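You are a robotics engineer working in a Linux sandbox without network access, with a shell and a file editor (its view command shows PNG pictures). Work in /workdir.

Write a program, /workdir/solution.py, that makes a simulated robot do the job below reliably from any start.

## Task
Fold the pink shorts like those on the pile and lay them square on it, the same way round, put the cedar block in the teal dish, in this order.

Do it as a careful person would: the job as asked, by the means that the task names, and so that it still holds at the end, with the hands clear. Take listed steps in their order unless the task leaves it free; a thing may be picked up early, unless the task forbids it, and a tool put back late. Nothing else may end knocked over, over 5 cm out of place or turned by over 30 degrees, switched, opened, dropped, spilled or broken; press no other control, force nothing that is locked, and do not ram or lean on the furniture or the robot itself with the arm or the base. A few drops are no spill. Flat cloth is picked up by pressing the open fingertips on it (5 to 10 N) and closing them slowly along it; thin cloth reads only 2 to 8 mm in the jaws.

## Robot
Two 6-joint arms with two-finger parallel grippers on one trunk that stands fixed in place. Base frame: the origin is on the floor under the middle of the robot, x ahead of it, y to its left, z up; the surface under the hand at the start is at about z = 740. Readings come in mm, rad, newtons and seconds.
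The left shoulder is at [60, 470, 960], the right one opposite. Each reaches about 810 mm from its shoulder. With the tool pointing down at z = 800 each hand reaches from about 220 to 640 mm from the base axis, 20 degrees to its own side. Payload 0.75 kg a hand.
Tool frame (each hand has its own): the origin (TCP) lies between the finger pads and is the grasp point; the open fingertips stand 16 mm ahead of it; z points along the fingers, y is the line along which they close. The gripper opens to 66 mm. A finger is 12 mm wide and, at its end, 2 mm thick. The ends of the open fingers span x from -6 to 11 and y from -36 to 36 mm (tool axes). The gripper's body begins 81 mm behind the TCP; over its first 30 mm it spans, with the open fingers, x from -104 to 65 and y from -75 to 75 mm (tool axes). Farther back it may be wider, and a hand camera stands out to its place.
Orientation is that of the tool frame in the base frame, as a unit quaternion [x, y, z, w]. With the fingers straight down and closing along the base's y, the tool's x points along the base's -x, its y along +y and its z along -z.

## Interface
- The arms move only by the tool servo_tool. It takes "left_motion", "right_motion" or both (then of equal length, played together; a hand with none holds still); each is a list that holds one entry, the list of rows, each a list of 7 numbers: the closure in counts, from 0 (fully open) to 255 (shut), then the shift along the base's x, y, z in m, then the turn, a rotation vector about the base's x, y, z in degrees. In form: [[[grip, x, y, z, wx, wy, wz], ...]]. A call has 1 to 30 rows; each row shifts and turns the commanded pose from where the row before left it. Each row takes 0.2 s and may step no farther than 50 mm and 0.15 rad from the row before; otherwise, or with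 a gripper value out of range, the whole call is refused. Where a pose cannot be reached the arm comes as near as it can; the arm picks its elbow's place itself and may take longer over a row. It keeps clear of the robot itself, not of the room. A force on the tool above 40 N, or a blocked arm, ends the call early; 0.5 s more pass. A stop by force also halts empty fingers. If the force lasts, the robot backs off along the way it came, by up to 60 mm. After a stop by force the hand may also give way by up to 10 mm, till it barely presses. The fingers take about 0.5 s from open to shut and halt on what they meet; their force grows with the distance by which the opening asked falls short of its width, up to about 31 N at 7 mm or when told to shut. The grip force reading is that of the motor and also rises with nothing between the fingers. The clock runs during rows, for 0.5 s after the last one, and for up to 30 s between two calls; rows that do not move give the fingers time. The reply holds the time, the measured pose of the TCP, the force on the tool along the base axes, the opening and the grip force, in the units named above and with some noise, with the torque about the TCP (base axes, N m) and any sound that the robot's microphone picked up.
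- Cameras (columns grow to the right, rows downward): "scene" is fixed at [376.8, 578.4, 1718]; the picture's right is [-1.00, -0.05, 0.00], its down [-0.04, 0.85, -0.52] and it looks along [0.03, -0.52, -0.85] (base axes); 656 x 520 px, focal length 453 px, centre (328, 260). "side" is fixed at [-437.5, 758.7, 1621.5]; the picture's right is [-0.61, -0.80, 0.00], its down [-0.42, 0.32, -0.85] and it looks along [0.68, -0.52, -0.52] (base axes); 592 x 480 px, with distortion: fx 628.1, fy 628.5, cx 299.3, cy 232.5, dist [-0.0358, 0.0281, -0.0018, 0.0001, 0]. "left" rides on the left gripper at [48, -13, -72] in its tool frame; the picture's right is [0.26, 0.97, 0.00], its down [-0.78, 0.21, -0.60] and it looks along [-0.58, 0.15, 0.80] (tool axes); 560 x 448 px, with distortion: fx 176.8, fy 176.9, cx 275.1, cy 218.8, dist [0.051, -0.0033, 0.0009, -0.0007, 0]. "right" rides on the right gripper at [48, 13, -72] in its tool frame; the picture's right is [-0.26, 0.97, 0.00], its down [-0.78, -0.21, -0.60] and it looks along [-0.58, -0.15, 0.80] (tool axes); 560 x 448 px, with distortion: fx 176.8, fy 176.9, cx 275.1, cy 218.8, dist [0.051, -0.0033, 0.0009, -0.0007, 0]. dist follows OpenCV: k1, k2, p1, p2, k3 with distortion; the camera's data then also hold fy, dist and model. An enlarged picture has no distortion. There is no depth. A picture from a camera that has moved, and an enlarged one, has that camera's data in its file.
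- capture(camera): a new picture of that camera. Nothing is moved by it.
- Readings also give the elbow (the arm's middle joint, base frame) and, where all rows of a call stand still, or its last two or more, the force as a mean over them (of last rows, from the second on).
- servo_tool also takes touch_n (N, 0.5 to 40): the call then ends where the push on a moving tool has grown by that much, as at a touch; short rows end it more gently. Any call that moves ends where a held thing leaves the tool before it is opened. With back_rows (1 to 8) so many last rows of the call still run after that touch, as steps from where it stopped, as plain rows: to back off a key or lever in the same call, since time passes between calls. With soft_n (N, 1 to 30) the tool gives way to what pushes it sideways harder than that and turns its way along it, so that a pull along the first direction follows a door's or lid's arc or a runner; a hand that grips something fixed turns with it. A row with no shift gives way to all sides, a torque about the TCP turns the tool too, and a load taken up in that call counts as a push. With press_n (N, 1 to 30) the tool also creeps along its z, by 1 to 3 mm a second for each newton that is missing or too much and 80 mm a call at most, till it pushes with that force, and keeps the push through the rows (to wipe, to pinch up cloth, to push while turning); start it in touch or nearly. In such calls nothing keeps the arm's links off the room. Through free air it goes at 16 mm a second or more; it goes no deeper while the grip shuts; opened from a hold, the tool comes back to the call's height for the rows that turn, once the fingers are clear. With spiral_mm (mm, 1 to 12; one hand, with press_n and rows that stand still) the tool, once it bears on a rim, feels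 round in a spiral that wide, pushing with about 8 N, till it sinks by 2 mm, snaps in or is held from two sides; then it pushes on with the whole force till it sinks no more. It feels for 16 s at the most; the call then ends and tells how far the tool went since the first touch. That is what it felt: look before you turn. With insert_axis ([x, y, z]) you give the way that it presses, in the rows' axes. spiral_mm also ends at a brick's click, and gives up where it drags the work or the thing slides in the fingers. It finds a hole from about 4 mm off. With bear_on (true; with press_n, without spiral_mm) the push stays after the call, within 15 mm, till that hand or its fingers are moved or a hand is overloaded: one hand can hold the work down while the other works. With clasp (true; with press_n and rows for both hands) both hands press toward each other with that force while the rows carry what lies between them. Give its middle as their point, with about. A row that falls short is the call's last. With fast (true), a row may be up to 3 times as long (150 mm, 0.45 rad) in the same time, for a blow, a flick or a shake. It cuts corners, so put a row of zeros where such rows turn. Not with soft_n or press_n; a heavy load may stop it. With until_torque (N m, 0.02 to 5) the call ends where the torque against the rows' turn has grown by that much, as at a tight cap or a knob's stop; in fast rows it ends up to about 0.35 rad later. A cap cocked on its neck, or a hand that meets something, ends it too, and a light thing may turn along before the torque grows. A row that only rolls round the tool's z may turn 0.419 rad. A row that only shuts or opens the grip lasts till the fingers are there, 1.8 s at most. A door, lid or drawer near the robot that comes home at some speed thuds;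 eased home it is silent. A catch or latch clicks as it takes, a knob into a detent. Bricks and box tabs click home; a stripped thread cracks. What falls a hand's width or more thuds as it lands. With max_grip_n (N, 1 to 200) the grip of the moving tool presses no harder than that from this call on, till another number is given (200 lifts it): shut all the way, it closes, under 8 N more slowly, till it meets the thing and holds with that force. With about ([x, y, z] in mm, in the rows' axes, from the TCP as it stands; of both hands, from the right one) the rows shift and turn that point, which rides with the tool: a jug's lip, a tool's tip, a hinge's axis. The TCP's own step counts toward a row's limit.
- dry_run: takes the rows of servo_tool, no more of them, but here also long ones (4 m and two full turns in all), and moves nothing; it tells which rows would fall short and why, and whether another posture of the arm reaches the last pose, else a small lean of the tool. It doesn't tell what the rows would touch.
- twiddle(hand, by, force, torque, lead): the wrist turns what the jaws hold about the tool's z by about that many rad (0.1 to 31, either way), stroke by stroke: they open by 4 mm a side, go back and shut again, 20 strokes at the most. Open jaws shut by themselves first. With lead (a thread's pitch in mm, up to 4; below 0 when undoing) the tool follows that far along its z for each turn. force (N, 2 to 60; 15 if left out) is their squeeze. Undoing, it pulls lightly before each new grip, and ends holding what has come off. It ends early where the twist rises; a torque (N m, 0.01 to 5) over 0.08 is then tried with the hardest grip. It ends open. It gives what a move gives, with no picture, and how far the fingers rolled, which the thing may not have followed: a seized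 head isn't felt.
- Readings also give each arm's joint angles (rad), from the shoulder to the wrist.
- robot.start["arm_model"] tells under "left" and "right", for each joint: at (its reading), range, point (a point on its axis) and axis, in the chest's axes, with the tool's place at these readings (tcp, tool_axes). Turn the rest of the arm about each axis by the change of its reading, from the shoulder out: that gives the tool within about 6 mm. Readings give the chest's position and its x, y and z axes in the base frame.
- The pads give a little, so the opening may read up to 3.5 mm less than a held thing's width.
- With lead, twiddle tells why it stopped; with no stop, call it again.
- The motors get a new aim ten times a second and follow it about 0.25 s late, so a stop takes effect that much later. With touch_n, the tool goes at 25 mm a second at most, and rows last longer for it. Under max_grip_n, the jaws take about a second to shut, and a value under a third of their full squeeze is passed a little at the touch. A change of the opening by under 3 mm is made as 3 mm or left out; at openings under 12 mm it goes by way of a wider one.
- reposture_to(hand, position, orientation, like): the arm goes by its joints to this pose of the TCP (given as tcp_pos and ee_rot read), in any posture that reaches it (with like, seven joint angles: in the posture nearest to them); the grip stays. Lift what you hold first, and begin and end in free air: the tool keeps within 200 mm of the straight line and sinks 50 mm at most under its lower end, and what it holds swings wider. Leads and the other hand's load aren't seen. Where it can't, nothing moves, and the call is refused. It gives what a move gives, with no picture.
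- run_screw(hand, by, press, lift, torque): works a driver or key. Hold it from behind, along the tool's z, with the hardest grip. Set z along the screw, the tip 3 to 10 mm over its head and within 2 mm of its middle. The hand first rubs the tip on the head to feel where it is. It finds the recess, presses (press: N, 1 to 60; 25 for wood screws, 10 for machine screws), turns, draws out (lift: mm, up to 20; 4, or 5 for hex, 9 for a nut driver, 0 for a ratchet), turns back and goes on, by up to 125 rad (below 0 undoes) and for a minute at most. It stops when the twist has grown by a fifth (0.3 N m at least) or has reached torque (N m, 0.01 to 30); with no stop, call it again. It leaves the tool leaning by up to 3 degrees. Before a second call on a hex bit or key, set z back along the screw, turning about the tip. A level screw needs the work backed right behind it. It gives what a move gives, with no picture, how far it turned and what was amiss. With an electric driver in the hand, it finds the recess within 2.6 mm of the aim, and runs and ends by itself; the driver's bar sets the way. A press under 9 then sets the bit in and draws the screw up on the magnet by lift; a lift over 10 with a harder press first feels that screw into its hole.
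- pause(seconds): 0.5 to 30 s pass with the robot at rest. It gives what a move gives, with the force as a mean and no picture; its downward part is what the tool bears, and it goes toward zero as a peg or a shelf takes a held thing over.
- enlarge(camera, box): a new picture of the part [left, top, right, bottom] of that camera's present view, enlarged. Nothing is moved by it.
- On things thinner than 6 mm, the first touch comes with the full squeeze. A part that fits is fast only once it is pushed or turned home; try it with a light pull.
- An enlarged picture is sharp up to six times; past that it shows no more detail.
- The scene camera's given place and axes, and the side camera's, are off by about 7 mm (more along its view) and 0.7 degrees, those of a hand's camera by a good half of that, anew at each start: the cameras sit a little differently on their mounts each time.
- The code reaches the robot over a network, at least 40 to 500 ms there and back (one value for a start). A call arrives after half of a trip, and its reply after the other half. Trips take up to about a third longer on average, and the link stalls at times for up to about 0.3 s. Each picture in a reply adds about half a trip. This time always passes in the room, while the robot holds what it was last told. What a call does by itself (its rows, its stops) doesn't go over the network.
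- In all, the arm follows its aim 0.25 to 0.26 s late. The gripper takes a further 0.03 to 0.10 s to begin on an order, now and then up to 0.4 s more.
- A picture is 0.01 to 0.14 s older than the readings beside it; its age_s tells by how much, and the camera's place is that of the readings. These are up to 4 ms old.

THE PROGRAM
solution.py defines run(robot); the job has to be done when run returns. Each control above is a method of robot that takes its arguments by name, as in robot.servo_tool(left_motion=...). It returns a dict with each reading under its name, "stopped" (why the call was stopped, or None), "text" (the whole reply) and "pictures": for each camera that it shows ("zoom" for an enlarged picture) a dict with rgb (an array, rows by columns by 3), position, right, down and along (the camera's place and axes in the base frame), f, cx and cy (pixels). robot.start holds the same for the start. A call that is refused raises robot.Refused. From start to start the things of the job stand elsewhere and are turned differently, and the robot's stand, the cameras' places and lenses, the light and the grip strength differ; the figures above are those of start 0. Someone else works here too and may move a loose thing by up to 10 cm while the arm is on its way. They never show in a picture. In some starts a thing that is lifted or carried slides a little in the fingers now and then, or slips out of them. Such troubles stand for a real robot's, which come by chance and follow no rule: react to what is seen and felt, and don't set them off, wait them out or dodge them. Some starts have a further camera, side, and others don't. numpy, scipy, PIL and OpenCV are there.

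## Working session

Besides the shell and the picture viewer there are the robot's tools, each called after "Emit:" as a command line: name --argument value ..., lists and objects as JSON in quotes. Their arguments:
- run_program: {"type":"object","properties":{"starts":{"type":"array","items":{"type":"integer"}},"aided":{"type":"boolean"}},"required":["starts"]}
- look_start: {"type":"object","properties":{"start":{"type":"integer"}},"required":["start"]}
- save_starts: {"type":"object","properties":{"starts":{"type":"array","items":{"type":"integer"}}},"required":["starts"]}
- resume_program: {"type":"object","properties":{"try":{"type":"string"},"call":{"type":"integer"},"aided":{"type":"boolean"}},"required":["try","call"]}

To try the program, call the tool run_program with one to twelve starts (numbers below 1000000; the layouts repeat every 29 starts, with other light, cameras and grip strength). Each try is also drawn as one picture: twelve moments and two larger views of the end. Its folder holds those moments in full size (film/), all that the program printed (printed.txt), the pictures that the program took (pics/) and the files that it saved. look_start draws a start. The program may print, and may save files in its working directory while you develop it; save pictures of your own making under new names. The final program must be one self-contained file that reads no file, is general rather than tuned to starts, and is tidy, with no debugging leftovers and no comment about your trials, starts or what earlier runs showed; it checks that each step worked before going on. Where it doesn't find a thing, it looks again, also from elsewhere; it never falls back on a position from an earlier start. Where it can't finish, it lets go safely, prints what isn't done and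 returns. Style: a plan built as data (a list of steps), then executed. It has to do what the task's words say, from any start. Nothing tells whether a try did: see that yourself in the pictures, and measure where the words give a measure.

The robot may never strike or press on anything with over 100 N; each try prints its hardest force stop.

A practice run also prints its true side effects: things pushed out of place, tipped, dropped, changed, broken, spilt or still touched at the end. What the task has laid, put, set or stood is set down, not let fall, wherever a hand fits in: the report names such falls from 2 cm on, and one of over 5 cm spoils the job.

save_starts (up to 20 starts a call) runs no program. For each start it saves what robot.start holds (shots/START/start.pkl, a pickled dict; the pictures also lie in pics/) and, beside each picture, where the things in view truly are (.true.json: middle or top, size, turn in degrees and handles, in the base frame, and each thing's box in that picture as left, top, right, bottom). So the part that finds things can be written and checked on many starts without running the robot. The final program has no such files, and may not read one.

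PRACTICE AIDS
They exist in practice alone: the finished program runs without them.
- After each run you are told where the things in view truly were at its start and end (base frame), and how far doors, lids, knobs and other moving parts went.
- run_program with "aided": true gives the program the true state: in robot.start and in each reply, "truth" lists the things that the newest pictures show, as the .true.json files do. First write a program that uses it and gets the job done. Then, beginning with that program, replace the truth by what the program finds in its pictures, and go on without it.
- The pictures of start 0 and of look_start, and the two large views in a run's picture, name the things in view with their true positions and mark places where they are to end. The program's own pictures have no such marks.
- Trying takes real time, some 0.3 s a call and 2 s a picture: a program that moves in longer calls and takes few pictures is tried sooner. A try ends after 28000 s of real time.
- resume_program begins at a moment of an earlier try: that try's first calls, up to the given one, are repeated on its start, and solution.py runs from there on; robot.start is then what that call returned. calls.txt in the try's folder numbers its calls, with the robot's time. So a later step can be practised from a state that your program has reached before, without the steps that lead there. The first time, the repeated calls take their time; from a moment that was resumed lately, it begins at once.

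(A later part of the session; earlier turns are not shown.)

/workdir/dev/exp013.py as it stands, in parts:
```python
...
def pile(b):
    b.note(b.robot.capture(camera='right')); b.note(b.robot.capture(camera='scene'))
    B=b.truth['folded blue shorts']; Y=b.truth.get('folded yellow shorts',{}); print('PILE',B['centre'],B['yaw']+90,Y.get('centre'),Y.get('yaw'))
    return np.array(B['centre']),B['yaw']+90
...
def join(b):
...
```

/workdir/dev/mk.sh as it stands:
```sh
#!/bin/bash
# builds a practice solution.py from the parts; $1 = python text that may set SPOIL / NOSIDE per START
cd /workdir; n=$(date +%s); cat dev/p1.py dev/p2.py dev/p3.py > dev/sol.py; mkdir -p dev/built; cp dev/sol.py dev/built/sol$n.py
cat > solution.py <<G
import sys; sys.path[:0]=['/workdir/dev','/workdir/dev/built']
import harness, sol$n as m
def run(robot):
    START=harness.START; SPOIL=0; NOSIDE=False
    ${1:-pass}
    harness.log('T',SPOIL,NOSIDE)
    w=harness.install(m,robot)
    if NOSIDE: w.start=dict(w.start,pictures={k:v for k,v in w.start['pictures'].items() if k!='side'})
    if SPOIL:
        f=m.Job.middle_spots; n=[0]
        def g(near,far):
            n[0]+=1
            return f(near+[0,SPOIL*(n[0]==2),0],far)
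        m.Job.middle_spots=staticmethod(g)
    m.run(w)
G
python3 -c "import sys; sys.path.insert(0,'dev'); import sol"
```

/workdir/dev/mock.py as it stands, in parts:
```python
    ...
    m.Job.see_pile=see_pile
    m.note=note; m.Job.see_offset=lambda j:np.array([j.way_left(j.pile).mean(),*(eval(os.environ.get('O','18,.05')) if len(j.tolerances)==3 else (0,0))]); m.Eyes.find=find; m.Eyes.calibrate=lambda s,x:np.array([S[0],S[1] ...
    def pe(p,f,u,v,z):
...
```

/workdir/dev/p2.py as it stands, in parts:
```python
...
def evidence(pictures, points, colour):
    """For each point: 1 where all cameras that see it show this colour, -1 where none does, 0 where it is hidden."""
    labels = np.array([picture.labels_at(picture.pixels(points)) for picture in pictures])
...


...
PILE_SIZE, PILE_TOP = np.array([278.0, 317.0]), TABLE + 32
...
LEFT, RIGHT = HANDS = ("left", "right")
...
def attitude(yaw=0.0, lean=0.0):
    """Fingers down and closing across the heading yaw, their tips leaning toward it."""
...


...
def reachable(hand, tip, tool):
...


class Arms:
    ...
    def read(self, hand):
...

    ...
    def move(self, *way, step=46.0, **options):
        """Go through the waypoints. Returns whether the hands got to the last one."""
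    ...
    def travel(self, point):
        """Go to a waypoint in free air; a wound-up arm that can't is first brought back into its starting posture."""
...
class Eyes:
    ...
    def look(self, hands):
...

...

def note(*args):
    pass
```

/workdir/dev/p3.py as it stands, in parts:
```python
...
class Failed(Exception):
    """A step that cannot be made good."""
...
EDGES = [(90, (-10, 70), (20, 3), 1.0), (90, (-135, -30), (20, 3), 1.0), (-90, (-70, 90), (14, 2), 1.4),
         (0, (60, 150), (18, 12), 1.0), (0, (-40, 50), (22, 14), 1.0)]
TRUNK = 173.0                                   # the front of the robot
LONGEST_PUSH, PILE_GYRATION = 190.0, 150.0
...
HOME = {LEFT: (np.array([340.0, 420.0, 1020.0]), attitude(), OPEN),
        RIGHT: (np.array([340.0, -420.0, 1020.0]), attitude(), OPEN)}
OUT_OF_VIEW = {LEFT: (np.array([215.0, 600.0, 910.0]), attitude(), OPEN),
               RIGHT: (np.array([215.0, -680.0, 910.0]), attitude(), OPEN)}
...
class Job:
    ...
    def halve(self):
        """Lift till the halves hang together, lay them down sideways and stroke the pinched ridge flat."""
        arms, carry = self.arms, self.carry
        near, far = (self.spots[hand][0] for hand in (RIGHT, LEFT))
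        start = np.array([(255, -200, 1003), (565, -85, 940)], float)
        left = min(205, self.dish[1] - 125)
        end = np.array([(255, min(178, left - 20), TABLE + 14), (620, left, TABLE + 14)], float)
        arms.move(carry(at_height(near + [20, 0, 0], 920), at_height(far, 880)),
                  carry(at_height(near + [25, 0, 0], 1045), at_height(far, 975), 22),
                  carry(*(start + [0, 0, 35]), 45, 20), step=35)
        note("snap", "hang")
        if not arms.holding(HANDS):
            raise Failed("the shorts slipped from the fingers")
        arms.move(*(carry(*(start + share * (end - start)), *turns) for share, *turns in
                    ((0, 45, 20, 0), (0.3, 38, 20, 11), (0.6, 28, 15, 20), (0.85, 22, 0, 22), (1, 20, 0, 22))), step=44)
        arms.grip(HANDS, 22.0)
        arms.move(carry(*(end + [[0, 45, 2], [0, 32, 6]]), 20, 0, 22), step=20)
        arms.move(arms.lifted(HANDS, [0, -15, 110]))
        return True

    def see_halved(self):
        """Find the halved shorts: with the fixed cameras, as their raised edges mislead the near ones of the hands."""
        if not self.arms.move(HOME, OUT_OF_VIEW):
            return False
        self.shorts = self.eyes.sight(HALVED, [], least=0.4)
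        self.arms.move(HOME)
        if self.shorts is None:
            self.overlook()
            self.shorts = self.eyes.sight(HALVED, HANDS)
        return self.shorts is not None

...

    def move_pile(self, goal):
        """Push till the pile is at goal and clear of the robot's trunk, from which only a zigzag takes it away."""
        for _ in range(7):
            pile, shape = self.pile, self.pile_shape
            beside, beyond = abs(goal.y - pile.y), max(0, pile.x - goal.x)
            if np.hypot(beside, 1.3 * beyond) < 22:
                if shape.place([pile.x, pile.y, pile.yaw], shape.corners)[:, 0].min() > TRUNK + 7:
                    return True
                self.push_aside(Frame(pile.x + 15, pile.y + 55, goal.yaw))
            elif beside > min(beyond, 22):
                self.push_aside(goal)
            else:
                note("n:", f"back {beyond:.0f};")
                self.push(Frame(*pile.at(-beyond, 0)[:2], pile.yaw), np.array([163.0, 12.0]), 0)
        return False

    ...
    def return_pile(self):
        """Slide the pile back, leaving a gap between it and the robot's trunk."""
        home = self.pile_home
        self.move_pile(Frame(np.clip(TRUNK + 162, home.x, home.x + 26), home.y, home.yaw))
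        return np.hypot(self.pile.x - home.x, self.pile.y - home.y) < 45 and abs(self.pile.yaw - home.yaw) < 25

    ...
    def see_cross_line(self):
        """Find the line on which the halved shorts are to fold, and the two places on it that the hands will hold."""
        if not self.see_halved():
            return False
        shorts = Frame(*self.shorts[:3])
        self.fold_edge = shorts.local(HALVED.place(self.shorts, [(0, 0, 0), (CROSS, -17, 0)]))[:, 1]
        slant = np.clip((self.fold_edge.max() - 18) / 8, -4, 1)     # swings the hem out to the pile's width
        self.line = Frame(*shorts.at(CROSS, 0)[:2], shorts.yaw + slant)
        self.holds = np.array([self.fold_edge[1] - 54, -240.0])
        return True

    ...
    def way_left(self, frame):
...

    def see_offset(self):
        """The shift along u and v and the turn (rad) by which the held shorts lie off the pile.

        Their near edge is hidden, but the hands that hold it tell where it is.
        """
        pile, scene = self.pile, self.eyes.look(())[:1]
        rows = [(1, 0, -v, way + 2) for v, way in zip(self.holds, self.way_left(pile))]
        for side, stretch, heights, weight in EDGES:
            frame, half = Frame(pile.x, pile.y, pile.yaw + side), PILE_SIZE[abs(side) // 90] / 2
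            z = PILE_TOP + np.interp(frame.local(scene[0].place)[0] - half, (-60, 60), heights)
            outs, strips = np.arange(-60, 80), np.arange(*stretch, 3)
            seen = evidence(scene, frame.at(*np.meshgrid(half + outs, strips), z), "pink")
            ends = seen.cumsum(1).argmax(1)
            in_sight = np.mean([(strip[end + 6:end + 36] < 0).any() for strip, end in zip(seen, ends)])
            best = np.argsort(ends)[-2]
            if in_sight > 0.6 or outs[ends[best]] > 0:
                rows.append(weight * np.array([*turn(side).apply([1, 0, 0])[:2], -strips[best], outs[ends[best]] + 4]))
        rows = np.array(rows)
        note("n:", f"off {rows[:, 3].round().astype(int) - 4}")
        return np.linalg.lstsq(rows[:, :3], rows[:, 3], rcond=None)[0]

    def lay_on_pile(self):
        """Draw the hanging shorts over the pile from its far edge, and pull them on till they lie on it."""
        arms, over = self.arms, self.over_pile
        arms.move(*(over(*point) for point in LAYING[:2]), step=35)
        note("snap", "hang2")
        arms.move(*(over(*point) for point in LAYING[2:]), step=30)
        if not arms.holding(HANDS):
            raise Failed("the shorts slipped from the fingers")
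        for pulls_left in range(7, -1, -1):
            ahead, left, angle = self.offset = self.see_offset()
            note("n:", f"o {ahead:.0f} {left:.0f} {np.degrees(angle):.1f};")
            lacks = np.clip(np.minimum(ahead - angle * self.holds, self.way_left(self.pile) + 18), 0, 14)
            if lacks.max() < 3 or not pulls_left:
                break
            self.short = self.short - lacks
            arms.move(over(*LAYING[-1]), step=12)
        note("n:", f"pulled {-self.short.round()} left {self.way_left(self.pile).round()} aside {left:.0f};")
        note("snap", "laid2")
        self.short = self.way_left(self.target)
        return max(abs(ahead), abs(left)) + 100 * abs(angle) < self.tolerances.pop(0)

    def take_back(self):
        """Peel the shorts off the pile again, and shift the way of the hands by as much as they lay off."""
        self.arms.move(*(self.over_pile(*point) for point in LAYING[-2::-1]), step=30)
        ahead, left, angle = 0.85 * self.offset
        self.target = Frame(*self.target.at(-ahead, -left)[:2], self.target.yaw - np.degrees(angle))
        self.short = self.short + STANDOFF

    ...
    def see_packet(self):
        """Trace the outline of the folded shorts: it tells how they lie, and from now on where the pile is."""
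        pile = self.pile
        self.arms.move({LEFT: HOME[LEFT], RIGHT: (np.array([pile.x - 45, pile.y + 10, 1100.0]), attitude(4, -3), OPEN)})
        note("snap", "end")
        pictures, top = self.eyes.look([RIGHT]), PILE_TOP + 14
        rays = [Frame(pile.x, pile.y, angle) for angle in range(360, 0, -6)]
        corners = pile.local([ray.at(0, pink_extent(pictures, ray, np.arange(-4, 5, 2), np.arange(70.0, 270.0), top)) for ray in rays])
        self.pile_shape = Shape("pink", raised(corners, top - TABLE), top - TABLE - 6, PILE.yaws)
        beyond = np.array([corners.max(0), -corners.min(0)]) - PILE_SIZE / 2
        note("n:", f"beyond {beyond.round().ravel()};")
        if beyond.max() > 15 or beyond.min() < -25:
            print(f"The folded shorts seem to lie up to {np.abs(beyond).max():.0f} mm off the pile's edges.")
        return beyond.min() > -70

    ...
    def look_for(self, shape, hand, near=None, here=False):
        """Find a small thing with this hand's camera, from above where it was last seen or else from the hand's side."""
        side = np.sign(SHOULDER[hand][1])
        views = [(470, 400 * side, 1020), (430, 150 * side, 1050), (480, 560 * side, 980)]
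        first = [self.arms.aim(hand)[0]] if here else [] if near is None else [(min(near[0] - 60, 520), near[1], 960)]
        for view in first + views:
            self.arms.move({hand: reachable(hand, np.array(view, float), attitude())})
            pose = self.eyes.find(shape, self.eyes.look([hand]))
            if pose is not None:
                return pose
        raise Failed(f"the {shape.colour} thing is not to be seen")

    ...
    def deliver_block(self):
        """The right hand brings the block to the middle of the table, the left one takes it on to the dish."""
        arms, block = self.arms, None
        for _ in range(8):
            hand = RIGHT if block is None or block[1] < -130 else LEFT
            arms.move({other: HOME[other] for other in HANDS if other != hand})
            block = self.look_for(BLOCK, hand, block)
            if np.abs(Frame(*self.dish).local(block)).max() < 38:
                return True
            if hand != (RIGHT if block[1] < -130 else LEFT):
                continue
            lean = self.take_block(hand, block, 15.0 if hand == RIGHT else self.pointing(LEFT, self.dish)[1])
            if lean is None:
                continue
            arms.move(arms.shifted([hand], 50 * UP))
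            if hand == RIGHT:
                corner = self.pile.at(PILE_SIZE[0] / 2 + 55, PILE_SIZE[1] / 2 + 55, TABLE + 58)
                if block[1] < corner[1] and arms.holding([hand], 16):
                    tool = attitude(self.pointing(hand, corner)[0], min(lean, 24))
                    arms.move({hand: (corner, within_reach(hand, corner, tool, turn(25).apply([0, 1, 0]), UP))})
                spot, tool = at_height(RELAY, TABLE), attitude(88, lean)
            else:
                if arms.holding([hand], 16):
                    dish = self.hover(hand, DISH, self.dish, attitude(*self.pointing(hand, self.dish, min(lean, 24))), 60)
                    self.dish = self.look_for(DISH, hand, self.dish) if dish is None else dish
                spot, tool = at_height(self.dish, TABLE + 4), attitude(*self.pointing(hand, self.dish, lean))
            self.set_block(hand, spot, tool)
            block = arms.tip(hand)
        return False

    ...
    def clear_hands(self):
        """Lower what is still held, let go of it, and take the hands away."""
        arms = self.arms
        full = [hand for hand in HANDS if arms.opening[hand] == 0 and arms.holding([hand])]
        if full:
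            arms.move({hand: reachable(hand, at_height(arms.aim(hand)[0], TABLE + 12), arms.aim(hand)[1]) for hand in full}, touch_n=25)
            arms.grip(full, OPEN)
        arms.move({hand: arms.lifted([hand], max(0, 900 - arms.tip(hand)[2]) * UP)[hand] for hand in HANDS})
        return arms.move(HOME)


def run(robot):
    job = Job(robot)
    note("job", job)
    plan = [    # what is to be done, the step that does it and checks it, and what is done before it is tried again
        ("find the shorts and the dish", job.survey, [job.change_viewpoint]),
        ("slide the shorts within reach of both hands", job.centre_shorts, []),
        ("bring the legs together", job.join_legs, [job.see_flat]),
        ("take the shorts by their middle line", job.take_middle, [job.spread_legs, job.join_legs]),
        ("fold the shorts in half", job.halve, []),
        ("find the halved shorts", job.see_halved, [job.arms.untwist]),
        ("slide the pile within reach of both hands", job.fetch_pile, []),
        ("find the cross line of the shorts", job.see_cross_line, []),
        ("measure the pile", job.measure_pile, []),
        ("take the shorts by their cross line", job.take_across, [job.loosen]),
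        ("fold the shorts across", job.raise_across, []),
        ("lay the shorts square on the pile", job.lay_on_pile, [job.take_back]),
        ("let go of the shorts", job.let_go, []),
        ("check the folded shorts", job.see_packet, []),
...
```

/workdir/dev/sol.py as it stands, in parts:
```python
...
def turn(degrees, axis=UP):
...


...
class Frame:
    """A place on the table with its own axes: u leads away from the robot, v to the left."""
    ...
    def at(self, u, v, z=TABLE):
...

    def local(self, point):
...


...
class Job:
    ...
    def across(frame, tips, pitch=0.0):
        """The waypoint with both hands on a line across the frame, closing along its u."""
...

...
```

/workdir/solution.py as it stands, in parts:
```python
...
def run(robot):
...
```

```bash
cd /workdir/dev; cp p3.py p3_038.py; cp p2.py p2_038.py; python3 - <<'E'
s=open('p3.py').read()
def rep(a,b,n=1):
    global s
    assert s.count(a)==n,(a,s.count(a)); s=s.replace(a,b)
rep("job.see_halved, [job.arms.untwist]","job.see_halved, [job.change_viewpoint]")
rep("""        if not self.arms.move(HOME, OUT_OF_VIEW):
            return False
""","""        self.arms.travel(HOME)
        self.arms.travel(OUT_OF_VIEW)
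""")
rep("""        self.arms.move(HOME)
        if self.shorts is None:""","""        self.arms.travel(HOME)
        if self.shorts is None:""")
rep("self.arms.move({LEFT: HOME[LEFT], RIGHT: (np.array([pile.x - 45","self.arms.travel({LEFT: HOME[LEFT], RIGHT: (np.array([pile.x - 45")
rep("arms.move({other: HOME[other] for other in HANDS if other != hand})","arms.travel({other: HOME[other] for other in HANDS if other != hand})")
rep("self.arms.move({hand: reachable(hand, np.array(view, float), attitude())})","self.arms.travel({hand: reachable(hand, np.array(view, float), attitude())})")
rep("return arms.move(HOME)","arms.travel(HOME)")
rep('''    def move_pile(self, goal):
        """Push till the pile is at goal and clear of the robot's trunk, from which only a zigzag takes it away."""''',
'''    def move_pile(self, goal, least_x=0.0):
        """Push till the pile is at goal and all of it beyond least_x; only a zigzag takes it away from the robot."""''')
rep(".min() > TRUNK + 7:",".min() > least_x:")
rep("home.y, home.yaw))\n        return np.hypot","home.y, home.yaw), TRUNK + 7)\n        return np.hypot")
a=s.index("    def see_offset(self):"); b=s.index("    def lay_on_pile")
s=s[:a]+'''    def scan_side(self, scene, colour, side, stretch, heights):
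        """Strips that run outward over one side of the pile: their places along it, and what the picture shows on them."""
        frame, half = Frame(self.pile.x, self.pile.y, self.pile.yaw + side), PILE_SIZE[abs(side) // 90 % 2] / 2
        z = PILE_TOP + np.interp(frame.local(scene.place)[0] - half, (-60, 60), heights)
        strips = np.arange(*stretch, 3)
        return strips, evidence([scene], frame.at(*np.meshgrid(half + OUTWARD, strips), z), colour)

    def follow_pile(self):
        """Allow for it if the shorts have dragged the top of the pile along."""
        blue = self.scan_side(self.eyes.look(())[0], "blue", 180, (-140, 111), (-2, -15))[1][:, OUTWARD > -35].cumsum(1)
        ends = OUTWARD[OUTWARD > -35][blue.argmax(1)][blue.max(1) > 12] + 4
        if len(ends) >= 8 and np.median(ends) > 11:
            dragged = 0.85 * np.median(ends)
            note("n:", f"dragged {dragged:.0f};")
            self.pile = Frame(*self.pile.at(-dragged, 0)[:2], self.pile.yaw)
            self.pile_home = Frame(*self.pile_home.at(-dragged / 2, 0)[:2], self.pile_home.yaw)

    def see_offset(self):
        """The shift along u and v and the turn (rad) by which the held shorts lie off the pile.

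        Their near edge is hidden, but the hands that hold it tell where it is.
        """
        scene = self.eyes.look(())[0]
        rows = [(1, 0, -v, way + 2) for v, way in zip(self.holds, self.way_left(self.pile))] + [(0, 0.5, 0, 0)]
        for side, stretch, heights, weight in EDGES:
            strips, seen = self.scan_side(scene, "pink", side, stretch, heights)
            ends = seen.cumsum(1).argmax(1)
            in_sight = np.mean([(strip[end + 6:end + 36] < 0).any() for strip, end in zip(seen, ends)])
            best = np.argsort(ends)[-2]
            if in_sight > 0.6 or OUTWARD[ends[best]] > 0:
                rows.append(weight * np.array([*turn(side).apply([1, 0, 0])[:2], -strips[best], OUTWARD[ends[best]] + 4]))
        rows = np.array(rows)
        note("n:", f"off {rows[:, 3].round().astype(int) - 4}")
        return np.linalg.lstsq(rows[:, :3], rows[:, 3], rcond=None)[0]

'''+s[b:]
rep("TRUNK = 173.0 ","OUTWARD = np.arange(-60, 80)                    # how far beyond a side of the pile is looked\nTRUNK = 173.0 ")
rep('''            raise Failed("the shorts slipped from the fingers")
        for pulls_left''','''            raise Failed("the shorts slipped from the fingers")
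        self.follow_pile()
        for pulls_left''')
rep("0.85 * self.offset","0.9 * self.offset")
rep("slant = np.clip((self.fold_edge.max() - 18) / 8, -4, 1) ","slant = np.clip(self.fold_edge.max() / 20 - 2.6, -4, -1) ")
open('p3.py','w').write(s)
E
grep -n "slant = " p3.py; cat wd2.py | head -40; cd ..; bash dev/mk.sh "NOSIDE=START%2==0"; cd dev; python3 mock.py 0 6 15 13 2>&1 | tail -20
```

```text
306:        slant = np.clip(self.fold_edge.max() / 20 - 2.6, -4, -1)     # swings the hem out to the pile's width
import numpy as np,sys,glob,re,json,itertools
sys.path.insert(0,'/workdir/dev'); import sol
A=np.load('/workdir/dev/wd.npy'); names='W Wseen Len Lseen Sl Wr rH lr gS gW gH hangS Sv lrv wid b0 b1 Su wl wr'.split(); D=dict(zip(names,A.T)); X=[]
for d in sorted(sum([glob.glob(f'/workdir/runs/{r}_start*') for r in ('032','033','037','038')],[])):
    L=open(d+'/log.txt').read()
    if 'SNAP laid2' not in L or 'loosen:' in L: continue
    pose=json.loads(re.findall(r'FIND HALVED (\S+)',L)[-1]); F=sol.Frame(*pose[:3]); fe=F.local(sol.HALVED.place(pose,[(0,0,0),(sol.CROSS,-17,0)]))[:,1]
    T=L[L.index('STEP take_across'):]; m=re.search(r'SNAP pressed \d+ (\S+) (\S+)',T); p=F.local(np.array(json.loads(m[1])+[json.loads(m[2])],float))
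    X.append([np.clip((fe.max()-18)/8,-4,1),fe.max(),fe[1],pose[2],*(pose+[0])[5:7],p[4,1],p[:2,1].min(),p[2:4,1].mean(),int(d.split('/')[-1][:3])>32])
D.update(zip('slant fe fe1 yaw b2 b3 trueSv trueHv trueWv late'.split(),np.array(X).T)); D['ang']=np.degrees(D['lr']/D['lrv'])
y=(D['W']+D['Wseen'])/2; print('y',y.mean().round(1),y.std().round(1))
for k in 'slant fe fe1 yaw b2 b3 trueSv trueHv trueWv ang'.split(): print(k,D[k].mean().round(1),D[k].std().round(1),np.corrcoef(y,D[k])[0,1].round(2),end=' | ')
def fit(ks):
    M=np.c_[np.ones(len(y)),np.array([D[k] for k in ks]).T]; c=np.linalg.lstsq(M,y,rcond=None)[0]; h=np.einsum('ij,ji->i',M,np.linalg.pinv(M)); return ((y-M@c)/(1-h)).std().round(1),ks,c.round(2).tolist()
print()
for pool in('slant fe fe1 b0 b1 yaw b2 b3 ang lrv late','ang gS gW gH hangS trueSv trueHv trueWv Su wid lrv'):
    for n in(1,2,3,4): print(*min(fit(k) for k in itertools.combinations(pool.split(),n)))
Traceback (most recent call last):
  File "/workdir/dev/mock.py", line 59, in <module>
    r=Robot(i); m.run(r); print('start',i,'time',round(r.t))
                ~~~~~^^^
  File "/workdir/dev/sol.py", line 1120, in run
    if step():
       ~~~~^^
  File "/workdir/dev/sol.py", line 913, in lay_on_pile
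    self.follow_pile()
    ~~~~~~~~~~~~~~~~^^
  File "/workdir/dev/sol.py", line 879, in follow_pile
    blue = self.scan_side(self.eyes.look(())[0], "blue", 180, (-140, 111), (-2, -15))[1][:, OUTWARD > -35].cumsum(1)
           ~~~~~~~~~~~~~~^^^^^^^^^^^^^^^^^^^^^^^^^^^^^^^^^^^^^^^^^^^^^^^^^^^^^^^^^^^^
  File "/workdir/dev/sol.py", line 873, in scan_side
    z = PILE_TOP + np.interp(frame.local(scene.place)[0] - half, (-60, 60), heights)
                                         ^^^^^^^^^^^
AttributeError: 'P' object has no attribute 'place'
```

```bash
cd /workdir/dev; sed -i 's/m.note=note; m.Job.see_offset/m.note=note; m.Job.follow_pile=lambda j:0; m.Job.see_offset/' mock.py; python3 wd2.py; python3 mock.py 0 6 15 13 2>&1 | tail -20
```

```text
y -0.3 12.9
slant -2.8 1.1 0.41 | fe -7.0 13.0 0.38 | fe1 -28.2 8.5 0.27 | yaw -5.0 2.9 0.1 | b2 -20.8 17.2 0.03 | b3 -1.0 8.6 -0.15 | trueSv -13.3 10.4 0.26 | trueHv -313.8 10.3 -0.39 | trueWv -173.9 18.5 0.27 | ang 3.6 1.8 -0.33 | 
12.4 ('slant',) [12.89, 4.67]
12.5 ('fe', 'b0') [2.57, 6.68, -6.23]
12.6 ('fe', 'b0', 'late') [-0.05, 6.89, -6.41, 3.74]
12.8 ('fe', 'b0', 'ang', 'late') [2.93, 5.45, -5.06, -0.88, 3.23]
11.0 ('hangS',) [152.08, -0.65]
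10.5 ('gS', 'wid') [-134.57, 0.79, 0.41]
10.2 ('gS', 'trueWv', 'Su') [11.43, 0.92, 0.18, -0.6]
10.1 ('gS', 'gW', 'gH', 'Su') [-26.34, 0.94, -0.67, 0.54, -0.69]
start 0 time 194
  reach take_middle 642 left -1 [635.0, 83.0, 728.0] [0.68, -0.14, -0.72]
  reach take_middle 642 left -1 [635.0, 83.0, 728.0] [0.68, -0.14, -0.72]
start 6 time 223
  reach take_middle 642 left -1 [635.0, 83.0, 728.0] [0.68, -0.14, -0.72]
  reach take_middle 642 left -1 [635.0, 83.0, 728.0] [0.68, -0.14, -0.72]
start 15 time 226
start 13 time 221
```

```bash
cd /workdir; cat > dev/fin.sh <<'E'
#!/bin/bash
# builds the self-contained solution.py
cd /workdir; python3 - <<'P'
import re
s=open('dev/p0.py').read()+''.join(open(f'dev/p{i}.py').read() for i in (1,2,3))
s=s.replace('def note(*args):\n    pass\n\n\n','').replace('def note(*args):\n    pass\n\n','\n')
s=''.join(l for l in s.splitlines(True) if not re.match(r'\s*note\(',l))
s=re.sub(r'\n{4,}','\n\n\n',s)
assert 'note(' not in s
open('solution.py','w').write(s); open('dev/final.py','w').write(s)
P
python3 -m pyflakes solution.py 2>/dev/null; python3 -c "import solution"; wc solution.py; rm -rf __pycache__
E
cat > dev/p0.py <<'E'
"""Fold the pink shorts, lay them on the pile, then put the cedar block in the teal dish.

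The shorts are folded in half along their middle line and then across. Neither hand reaches both the shorts and the
pile, so the pile is slid in front of the robot to take them, and is slid back to its place afterwards.
"""
E
bash dev/fin.sh; bash dev/mk.sh "NOSIDE=START%2==0"; cat solution.py
```

```text
 1107  7387 60053 solution.py
import sys; sys.path[:0]=['/workdir/dev','/workdir/dev/built']
import harness, sol1798324499 as m
def run(robot):
    START=harness.START; SPOIL=0; NOSIDE=False
    NOSIDE=START%2==0
    harness.log('T',SPOIL,NOSIDE)
    w=harness.install(m,robot)
    if NOSIDE: w.start=dict(w.start,pictures={k:v for k,v in w.start['pictures'].items() if k!='side'})
    if SPOIL:
        f=m.Job.middle_spots; n=[0]
        def g(near,far):
            n[0]+=1
            return f(near+[0,SPOIL*(n[0]==2),0],far)
        m.Job.middle_spots=staticmethod(g)
    m.run(w)
```

Emit:
run_program --starts '[6,55,14,44,9,129,200,203,216,218,229,223]' --aided true

```text
start 6: the program ran to its end; ended at 191 s after 145 calls; force stops 0; side effects: fs pile was pushed out of place; picture: runs/039_start6/film.png
truly, at the start (base frame, mm): pink shorts middle [476.0, 40.0, 743.0], its own corners (two of the hem, then the upper outer ends) [[238.0, -277.0, 746.0], [238.0, 357.0, 746.0], [718.0, 239.0, 746.0], [717.0, -155.0, 750.0]], the middle of its top edge [718.0, 40.0, 743.0], 100% lying open; cedar block middle [620.0, -338.0, 751.0], turned -118.0 degrees; teal dish top [611.0, 401.0, 744.0], turned -87.0 degrees; folded blue shorts middle [372.0, -458.0, 764.0], turned -83.0 degrees; folded yellow shorts middle [379.0, -463.0, 748.0], turned -85.0 degrees
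truly, at the end (base frame, mm): pink shorts middle [400.0, -36.0, 754.0], its own corners (two of the hem, then the upper outer ends) [[152.0, -129.0, 724.0], [183.0, -150.0, 724.0], [566.0, -6.0, 741.0], [605.0, -123.0, 750.0]], the middle of its top edge [644.0, 63.0, 762.0], 32% lying open; cedar block middle [620.0, -338.0, 751.0], turned -118.0 degrees; teal dish top [611.0, 401.0, 744.0], turned -87.0 degrees; folded blue shorts middle [382.0, -255.0, 764.0], turned -80.0 degrees; folded yellow shorts middle [389.0, -259.0, 748.0], turned -83.0 degrees; teal dish middle [611.0, 401.0, 751.0], turned -87.0 degrees
Stopped: three tries did not do it. Not done: find the cross line of the shorts; measure the pile; take the shorts by their cross line; fold the shorts across; lay the shorts square on the pile; let go of the shorts; check the folded shorts; slide the pile back to its place; put the block in the dish

start 55: the program ran to its end; ended at 247 s after 205 calls; force stops 0; side effects: none; picture: runs/039_start55/film.png
truly, at the start (base frame, mm): pink shorts middle [476.0, -10.0, 743.0], its own corners (two of the hem, then the upper outer ends) [[238.0, -327.0, 746.0], [238.0, 307.0, 746.0], [718.0, 189.0, 746.0], [717.0, -205.0, 750.0]], the middle of its top edge [718.0, -10.0, 743.0], 100% lying open; cedar block middle [635.0, -452.0, 751.0], turned -126.0 degrees; teal dish top [624.0, 378.0, 744.0], turned -103.0 degrees; folded blue shorts middle [413.0, -486.0, 764.0], turned -89.0 degrees; folded yellow shorts middle [419.0, -491.0, 748.0], turned -91.0 degrees
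truly, at the end (base frame, mm): pink shorts middle [408.0, -459.0, 782.0], its own corners (two of the hem, then the upper outer ends) [[488.0, -628.0, 768.0], [504.0, -612.0, 781.0], [539.0, -512.0, 773.0], [547.0, -525.0, 788.0]], the middle of its top edge [549.0, -330.0, 784.0], 31% lying open; cedar block middle [628.0, 379.0, 755.0], turned -10.0 degrees; teal dish top [624.0, 378.0, 744.0], turned -103.0 degrees; folded blue shorts middle [414.0, -482.0, 764.0], turned -87.0 degrees; folded yellow shorts middle [422.0, -481.0, 748.0], turned -89.0 degrees; teal dish middle [624.0, 378.0, 751.0], turned -103.0 degrees

start 14: the program ran to its end; ended at 299 s after 200 calls; force stops 0; side effects: none; picture: runs/039_start14/film.png
truly, at the start (base frame, mm): pink shorts middle [426.0, -10.0, 743.0], its own corners (two of the hem, then the upper outer ends) [[188.0, -327.0, 746.0], [188.0, 307.0, 746.0], [668.0, 189.0, 746.0], [667.0, -205.0, 750.0]], the middle of its top edge [668.0, -10.0, 743.0], 100% lying open; cedar block middle [637.0, -381.0, 751.0], turned -99.0 degrees; teal dish top [447.0, 380.0, 744.0], turned -87.0 degrees; folded blue shorts middle [399.0, -510.0, 764.0], turned -84.0 degrees; folded yellow shorts middle [405.0, -515.0, 748.0], turned -87.0 degrees; teal dish middle [447.0, 380.0, 751.0], turned -87.0 degrees
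truly, at the end (base frame, mm): pink shorts middle [379.0, -504.0, 781.0], its own corners (two of the hem, then the upper outer ends) [[468.0, -657.0, 767.0], [474.0, -668.0, 776.0], [520.0, -550.0, 773.0], [522.0, -537.0, 799.0]], the middle of its top edge [503.0, -354.0, 777.0], 30% lying open; cedar block middle [450.0, 380.0, 755.0], turned -15.0 degrees; teal dish top [447.0, 380.0, 744.0], turned -87.0 degrees; folded blue shorts middle [385.0, -516.0, 764.0], turned -81.0 degrees; folded yellow shorts middle [395.0, -514.0, 748.0], turned -84.0 degrees; teal dish middle [447.0, 380.0, 751.0], turned -87.0 degrees

start 44: the program ran to its end; ended at 436 s after 272 calls; force stops 0; side effects: none; picture: runs/039_start44/film.png
truly, at the start (base frame, mm): pink shorts middle [476.0, -60.0, 743.0], its own corners (two of the hem, then the upper outer ends) [[238.0, -377.0, 746.0], [238.0, 257.0, 746.0], [718.0, 139.0, 746.0], [717.0, -255.0, 750.0]], the middle of its top edge [718.0, -60.0, 743.0], 100% lying open; cedar block middle [716.0, -347.0, 751.0], turned -123.0 degrees; teal dish top [614.0, 294.0, 744.0], turned -87.0 degrees; folded blue shorts middle [398.0, -549.0, 764.0], turned -85.0 degrees; folded yellow shorts middle [404.0, -554.0, 748.0], turned -88.0 degrees; teal dish middle [614.0, 294.0, 751.0], turned -87.0 degrees
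truly, at the end (base frame, mm): pink shorts middle [387.0, -527.0, 782.0], its own corners (two of the hem, then the upper outer ends) [[412.0, -687.0, 774.0], [428.0, -714.0, 763.0], [514.0, -562.0, 774.0], [505.0, -586.0, 812.0]], the middle of its top edge [535.0, -397.0, 793.0], 32% lying open; cedar block middle [611.0, 304.0, 755.0], turned -17.0 degrees; teal dish top [615.0, 299.0, 744.0], turned -89.0 degrees; folded blue shorts middle [379.0, -540.0, 764.0], turned -92.0 degrees; folded yellow shorts middle [392.0, -525.0, 748.0], turned -95.0 degrees; teal dish middle [615.0, 299.0, 751.0], turned -89.0 degrees

start 9: the program ran to its end; ended at 270 s after 232 calls; force stops 0; side effects: none; picture: runs/039_start9/film.png
truly, at the start (base frame, mm): pink shorts middle [426.0, -10.0, 743.0], its own corners (two of the hem, then the upper outer ends) [[188.0, -327.0, 746.0], [188.0, 307.0, 746.0], [668.0, 189.0, 746.0], [667.0, -205.0, 750.0]], the middle of its top edge [668.0, -10.0, 743.0], 100% lying open; cedar block middle [594.0, -419.0, 751.0], turned 57.0 degrees; teal dish top [430.0, 363.0, 744.0], turned -94.0 degrees; teal dish middle [430.0, 363.0, 751.0], turned -94.0 degrees; folded blue shorts middle [335.0, -496.0, 764.0], turned -84.0 degrees; folded yellow shorts middle [341.0, -501.0, 748.0], turned -87.0 degrees
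truly, at the end (base frame, mm): pink shorts middle [336.0, -494.0, 783.0], its own corners (two of the hem, then the upper outer ends) [[421.0, -650.0, 767.0], [406.0, -665.0, 755.0], [480.0, -517.0, 771.0], [472.0, -539.0, 794.0]], the middle of its top edge [458.0, -343.0, 790.0], 30% lying open; cedar block middle [428.0, 361.0, 755.0], turned 166.0 degrees; teal dish top [430.0, 363.0, 744.0], turned -94.0 degrees; folded blue shorts middle [339.0, -497.0, 764.0], turned -85.0 degrees; folded yellow shorts middle [345.0, -491.0, 748.0], turned -87.0 degrees; teal dish middle [430.0, 363.0, 751.0], turned -94.0 degrees

start 129: the program ran to its end; ended at 334 s after 279 calls; force stops 0; side effects: none; picture: runs/039_start129/film.png
truly, at the start (base frame, mm): pink shorts middle [426.0, 40.0, 743.0], its own corners (two of the hem, then the upper outer ends) [[188.0, -277.0, 746.0], [188.0, 357.0, 746.0], [668.0, 239.0, 746.0], [667.0, -155.0, 750.0]], the middle of its top edge [668.0, 40.0, 743.0], 100% lying open; cedar block middle [713.0, -258.0, 751.0], turned -162.0 degrees; teal dish top [604.0, 438.0, 744.0], turned -128.0 degrees; folded blue shorts middle [313.0, -469.0, 764.0], turned -90.0 degrees; folded yellow shorts middle [319.0, -475.0, 748.0], turned -93.0 degrees; teal dish middle [604.0, 438.0, 751.0], turned -128.0 degrees
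truly, at the end (base frame, mm): pink shorts middle [322.0, -451.0, 782.0], its own corners (two of the hem, then the upper outer ends) [[368.0, -624.0, 757.0], [376.0, -641.0, 770.0], [466.0, -490.0, 773.0], [468.0, -492.0, 795.0]], the middle of its top edge [459.0, -299.0, 780.0], 30% lying open; cedar block middle [600.0, 441.0, 755.0], turned -3.0 degrees; teal dish top [604.0, 438.0, 744.0], turned -128.0 degrees; folded blue shorts middle [334.0, -462.0, 764.0], turned -88.0 degrees; folded yellow shorts middle [343.0, -464.0, 748.0], turned -90.0 degrees; teal dish middle [604.0, 438.0, 751.0], turned -128.0 degrees

start 200: the program ran to its end; ended at 280 s after 187 calls; force stops 0; side effects: none; picture: runs/039_start200/film.png
truly, at the start (base frame, mm): pink shorts middle [476.0, -10.0, 743.0], its own corners (two of the hem, then the upper outer ends) [[238.0, -327.0, 746.0], [238.0, 307.0, 746.0], [718.0, 189.0, 746.0], [717.0, -205.0, 750.0]], the middle of its top edge [718.0, -10.0, 743.0], 100% lying open; cedar block middle [635.0, -452.0, 751.0], turned -126.0 degrees; teal dish top [624.0, 378.0, 744.0], turned -103.0 degrees
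truly, at the end (base frame, mm): pink shorts middle [413.0, -473.0, 781.0], its own corners (two of the hem, then the upper outer ends) [[491.0, -631.0, 754.0], [495.0, -644.0, 768.0], [550.0, -518.0, 772.0], [546.0, -536.0, 791.0]], the middle of its top edge [551.0, -339.0, 788.0], 30% lying open; cedar block middle [630.0, 376.0, 755.0], turned -8.0 degrees; teal dish top [624.0, 378.0, 744.0], turned -103.0 degrees; folded blue shorts middle [417.0, -481.0, 764.0], turned -87.0 degrees; folded yellow shorts middle [425.0, -481.0, 748.0], turned -90.0 degrees; teal dish middle [624.0, 378.0, 751.0], turned -103.0 degrees

start 203: the program ran to its end; ended at 274 s after 220 calls; force stops 0; side effects: none; picture: runs/039_start203/film.png
truly, at the start (base frame, mm): pink shorts middle [426.0, 90.0, 743.0], its own corners (two of the hem, then the upper outer ends) [[188.0, -227.0, 746.0], [188.0, 407.0, 746.0], [668.0, 289.0, 746.0], [667.0, -105.0, 750.0]], the middle of its top edge [668.0, 90.0, 743.0], 100% lying open; cedar block middle [622.0, -364.0, 751.0], turned 84.0 degrees; teal dish top [558.0, 427.0, 744.0], turned -95.0 degrees; folded blue shorts middle [311.0, -415.0, 764.0], turned -91.0 degrees; folded yellow shorts middle [317.0, -420.0, 748.0], turned -94.0 degrees
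truly, at the end (base frame, mm): pink shorts middle [330.0, -394.0, 781.0], its own corners (two of the hem, then the upper outer ends) [[382.0, -569.0, 772.0], [409.0, -554.0, 780.0], [465.0, -455.0, 773.0], [481.0, -456.0, 793.0]], the middle of its top edge [480.0, -263.0, 780.0], 31% lying open; cedar block middle [555.0, 429.0, 755.0], turned 176.0 degrees; teal dish top [558.0, 427.0, 744.0], turned -95.0 degrees; folded blue shorts middle [342.0, -405.0, 764.0], turned -91.0 degrees; folded yellow shorts middle [350.0, -404.0, 748.0], turned -94.0 degrees; teal dish middle [558.0, 427.0, 751.0], turned -95.0 degrees

start 216: the program ran to its end; ended at 254 s after 188 calls; force stops 0; side effects: none; picture: runs/039_start216/film.png
truly, at the start (base frame, mm): pink shorts middle [426.0, 40.0, 743.0], its own corners (two of the hem, then the upper outer ends) [[188.0, -277.0, 746.0], [188.0, 357.0, 746.0], [668.0, 239.0, 746.0], [667.0, -155.0, 750.0]], the middle of its top edge [668.0, 40.0, 743.0], 100% lying open; cedar block middle [713.0, -258.0, 751.0], turned -162.0 degrees; teal dish top [604.0, 438.0, 744.0], turned -128.0 degrees; folded blue shorts middle [313.0, -469.0, 764.0], turned -90.0 degrees; folded yellow shorts middle [319.0, -475.0, 748.0], turned -93.0 degrees; teal dish middle [604.0, 438.0, 751.0], turned -128.0 degrees
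truly, at the end (base frame, mm): pink shorts middle [345.0, -451.0, 782.0], its own corners (two of the hem, then the upper outer ends) [[394.0, -626.0, 758.0], [403.0, -638.0, 777.0], [488.0, -484.0, 766.0], [487.0, -499.0, 791.0]], the middle of its top edge [482.0, -304.0, 783.0], 30% lying open; cedar block middle [601.0, 442.0, 755.0], turned -4.0 degrees; teal dish top [604.0, 438.0, 744.0], turned -128.0 degrees; folded blue shorts middle [348.0, -462.0, 764.0], turned -91.0 degrees; folded yellow shorts middle [356.0, -461.0, 748.0], turned -94.0 degrees; teal dish middle [604.0, 438.0, 751.0], turned -128.0 degrees

start 218: the program ran to its end; ended at 302 s after 219 calls; force stops 1, the hardest at 40 N; side effects: none; picture: runs/039_start218/film.png
truly, at the start (base frame, mm): pink shorts middle [476.0, -60.0, 743.0], its own corners (two of the hem, then the upper outer ends) [[238.0, -377.0, 746.0], [238.0, 257.0, 746.0], [718.0, 139.0, 746.0], [717.0, -255.0, 750.0]], the middle of its top edge [718.0, -60.0, 743.0], 100% lying open; cedar block middle [716.0, -347.0, 751.0], turned -123.0 degrees; teal dish top [614.0, 294.0, 744.0], turned -87.0 degrees; teal dish middle [614.0, 294.0, 751.0], turned -87.0 degrees
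truly, at the end (base frame, mm): pink shorts middle [406.0, -511.0, 788.0], its own corners (two of the hem, then the upper outer ends) [[484.0, -685.0, 750.0], [574.0, -472.0, 759.0], [543.0, -468.0, 789.0], [534.0, -566.0, 782.0]], the middle of its top edge [494.0, -378.0, 804.0], 31% lying open; cedar block middle [616.0, 296.0, 755.0], turned -19.0 degrees; teal dish top [614.0, 294.0, 744.0], turned -87.0 degrees; folded blue shorts middle [390.0, -535.0, 764.0], turned -83.0 degrees; folded yellow shorts middle [417.0, -540.0, 748.0], turned -87.0 degrees; teal dish middle [614.0, 294.0, 751.0], turned -87.0 degrees
The folded shorts seem to lie up to 31 mm off the pile's edges.

start 229: the program ran to its end; ended at 255 s after 223 calls; force stops 0; side effects: none; picture: runs/039_start229/film.png
truly, at the start (base frame, mm): pink shorts middle [476.0, -10.0, 743.0], its own corners (two of the hem, then the upper outer ends) [[238.0, -327.0, 746.0], [238.0, 307.0, 746.0], [718.0, 189.0, 746.0], [717.0, -205.0, 750.0]], the middle of its top edge [718.0, -10.0, 743.0], 100% lying open; cedar block middle [635.0, -452.0, 751.0], turned -126.0 degrees; teal dish top [624.0, 378.0, 744.0], turned -103.0 degrees; folded blue shorts middle [413.0, -486.0, 764.0], turned -89.0 degrees; folded yellow shorts middle [419.0, -491.0, 748.0], turned -91.0 degrees
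truly, at the end (base frame, mm): pink shorts middle [405.0, -470.0, 782.0], its own corners (two of the hem, then the upper outer ends) [[475.0, -635.0, 769.0], [489.0, -631.0, 772.0], [523.0, -544.0, 774.0], [537.0, -520.0, 797.0]], the middle of its top edge [543.0, -353.0, 777.0], 29% lying open; cedar block middle [621.0, 371.0, 755.0], turned -10.0 degrees; teal dish top [624.0, 378.0, 744.0], turned -103.0 degrees; folded blue shorts middle [406.0, -484.0, 764.0], turned -88.0 degrees; folded yellow shorts middle [416.0, -484.0, 748.0], turned -90.0 degrees; teal dish middle [624.0, 378.0, 751.0], turned -103.0 degrees

start 223: the program ran to its end; ended at 249 s after 220 calls; force stops 0; side effects: none; picture: runs/039_start223/film.png
truly, at the start (base frame, mm): pink shorts middle [426.0, 40.0, 743.0], its own corners (two of the hem, then the upper outer ends) [[188.0, -277.0, 746.0], [188.0, 357.0, 746.0], [668.0, 239.0, 746.0], [667.0, -155.0, 750.0]], the middle of its top edge [668.0, 40.0, 743.0], 100% lying open; cedar block middle [567.0, -467.0, 751.0], turned -115.0 degrees; teal dish top [473.0, 408.0, 744.0], turned -109.0 degrees; folded blue shorts middle [316.0, -457.0, 764.0], turned -90.0 degrees; folded yellow shorts middle [322.0, -463.0, 748.0], turned -92.0 degrees; teal dish middle [473.0, 408.0, 751.0], turned -109.0 degrees
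truly, at the end (base frame, mm): pink shorts middle [333.0, -451.0, 782.0], its own corners (two of the hem, then the upper outer ends) [[398.0, -617.0, 741.0], [390.0, -643.0, 771.0], [472.0, -459.0, 772.0], [448.0, -524.0, 790.0]], the middle of its top edge [461.0, -331.0, 785.0], 31% lying open; cedar block middle [472.0, 410.0, 755.0], turned -4.0 degrees; teal dish top [473.0, 408.0, 744.0], turned -109.0 degrees; folded blue shorts middle [340.0, -458.0, 764.0], turned -91.0 degrees; folded yellow shorts middle [347.0, -457.0, 748.0], turned -93.0 degrees; teal dish middle [473.0, 408.0, 751.0], turned -109.0 degrees
```

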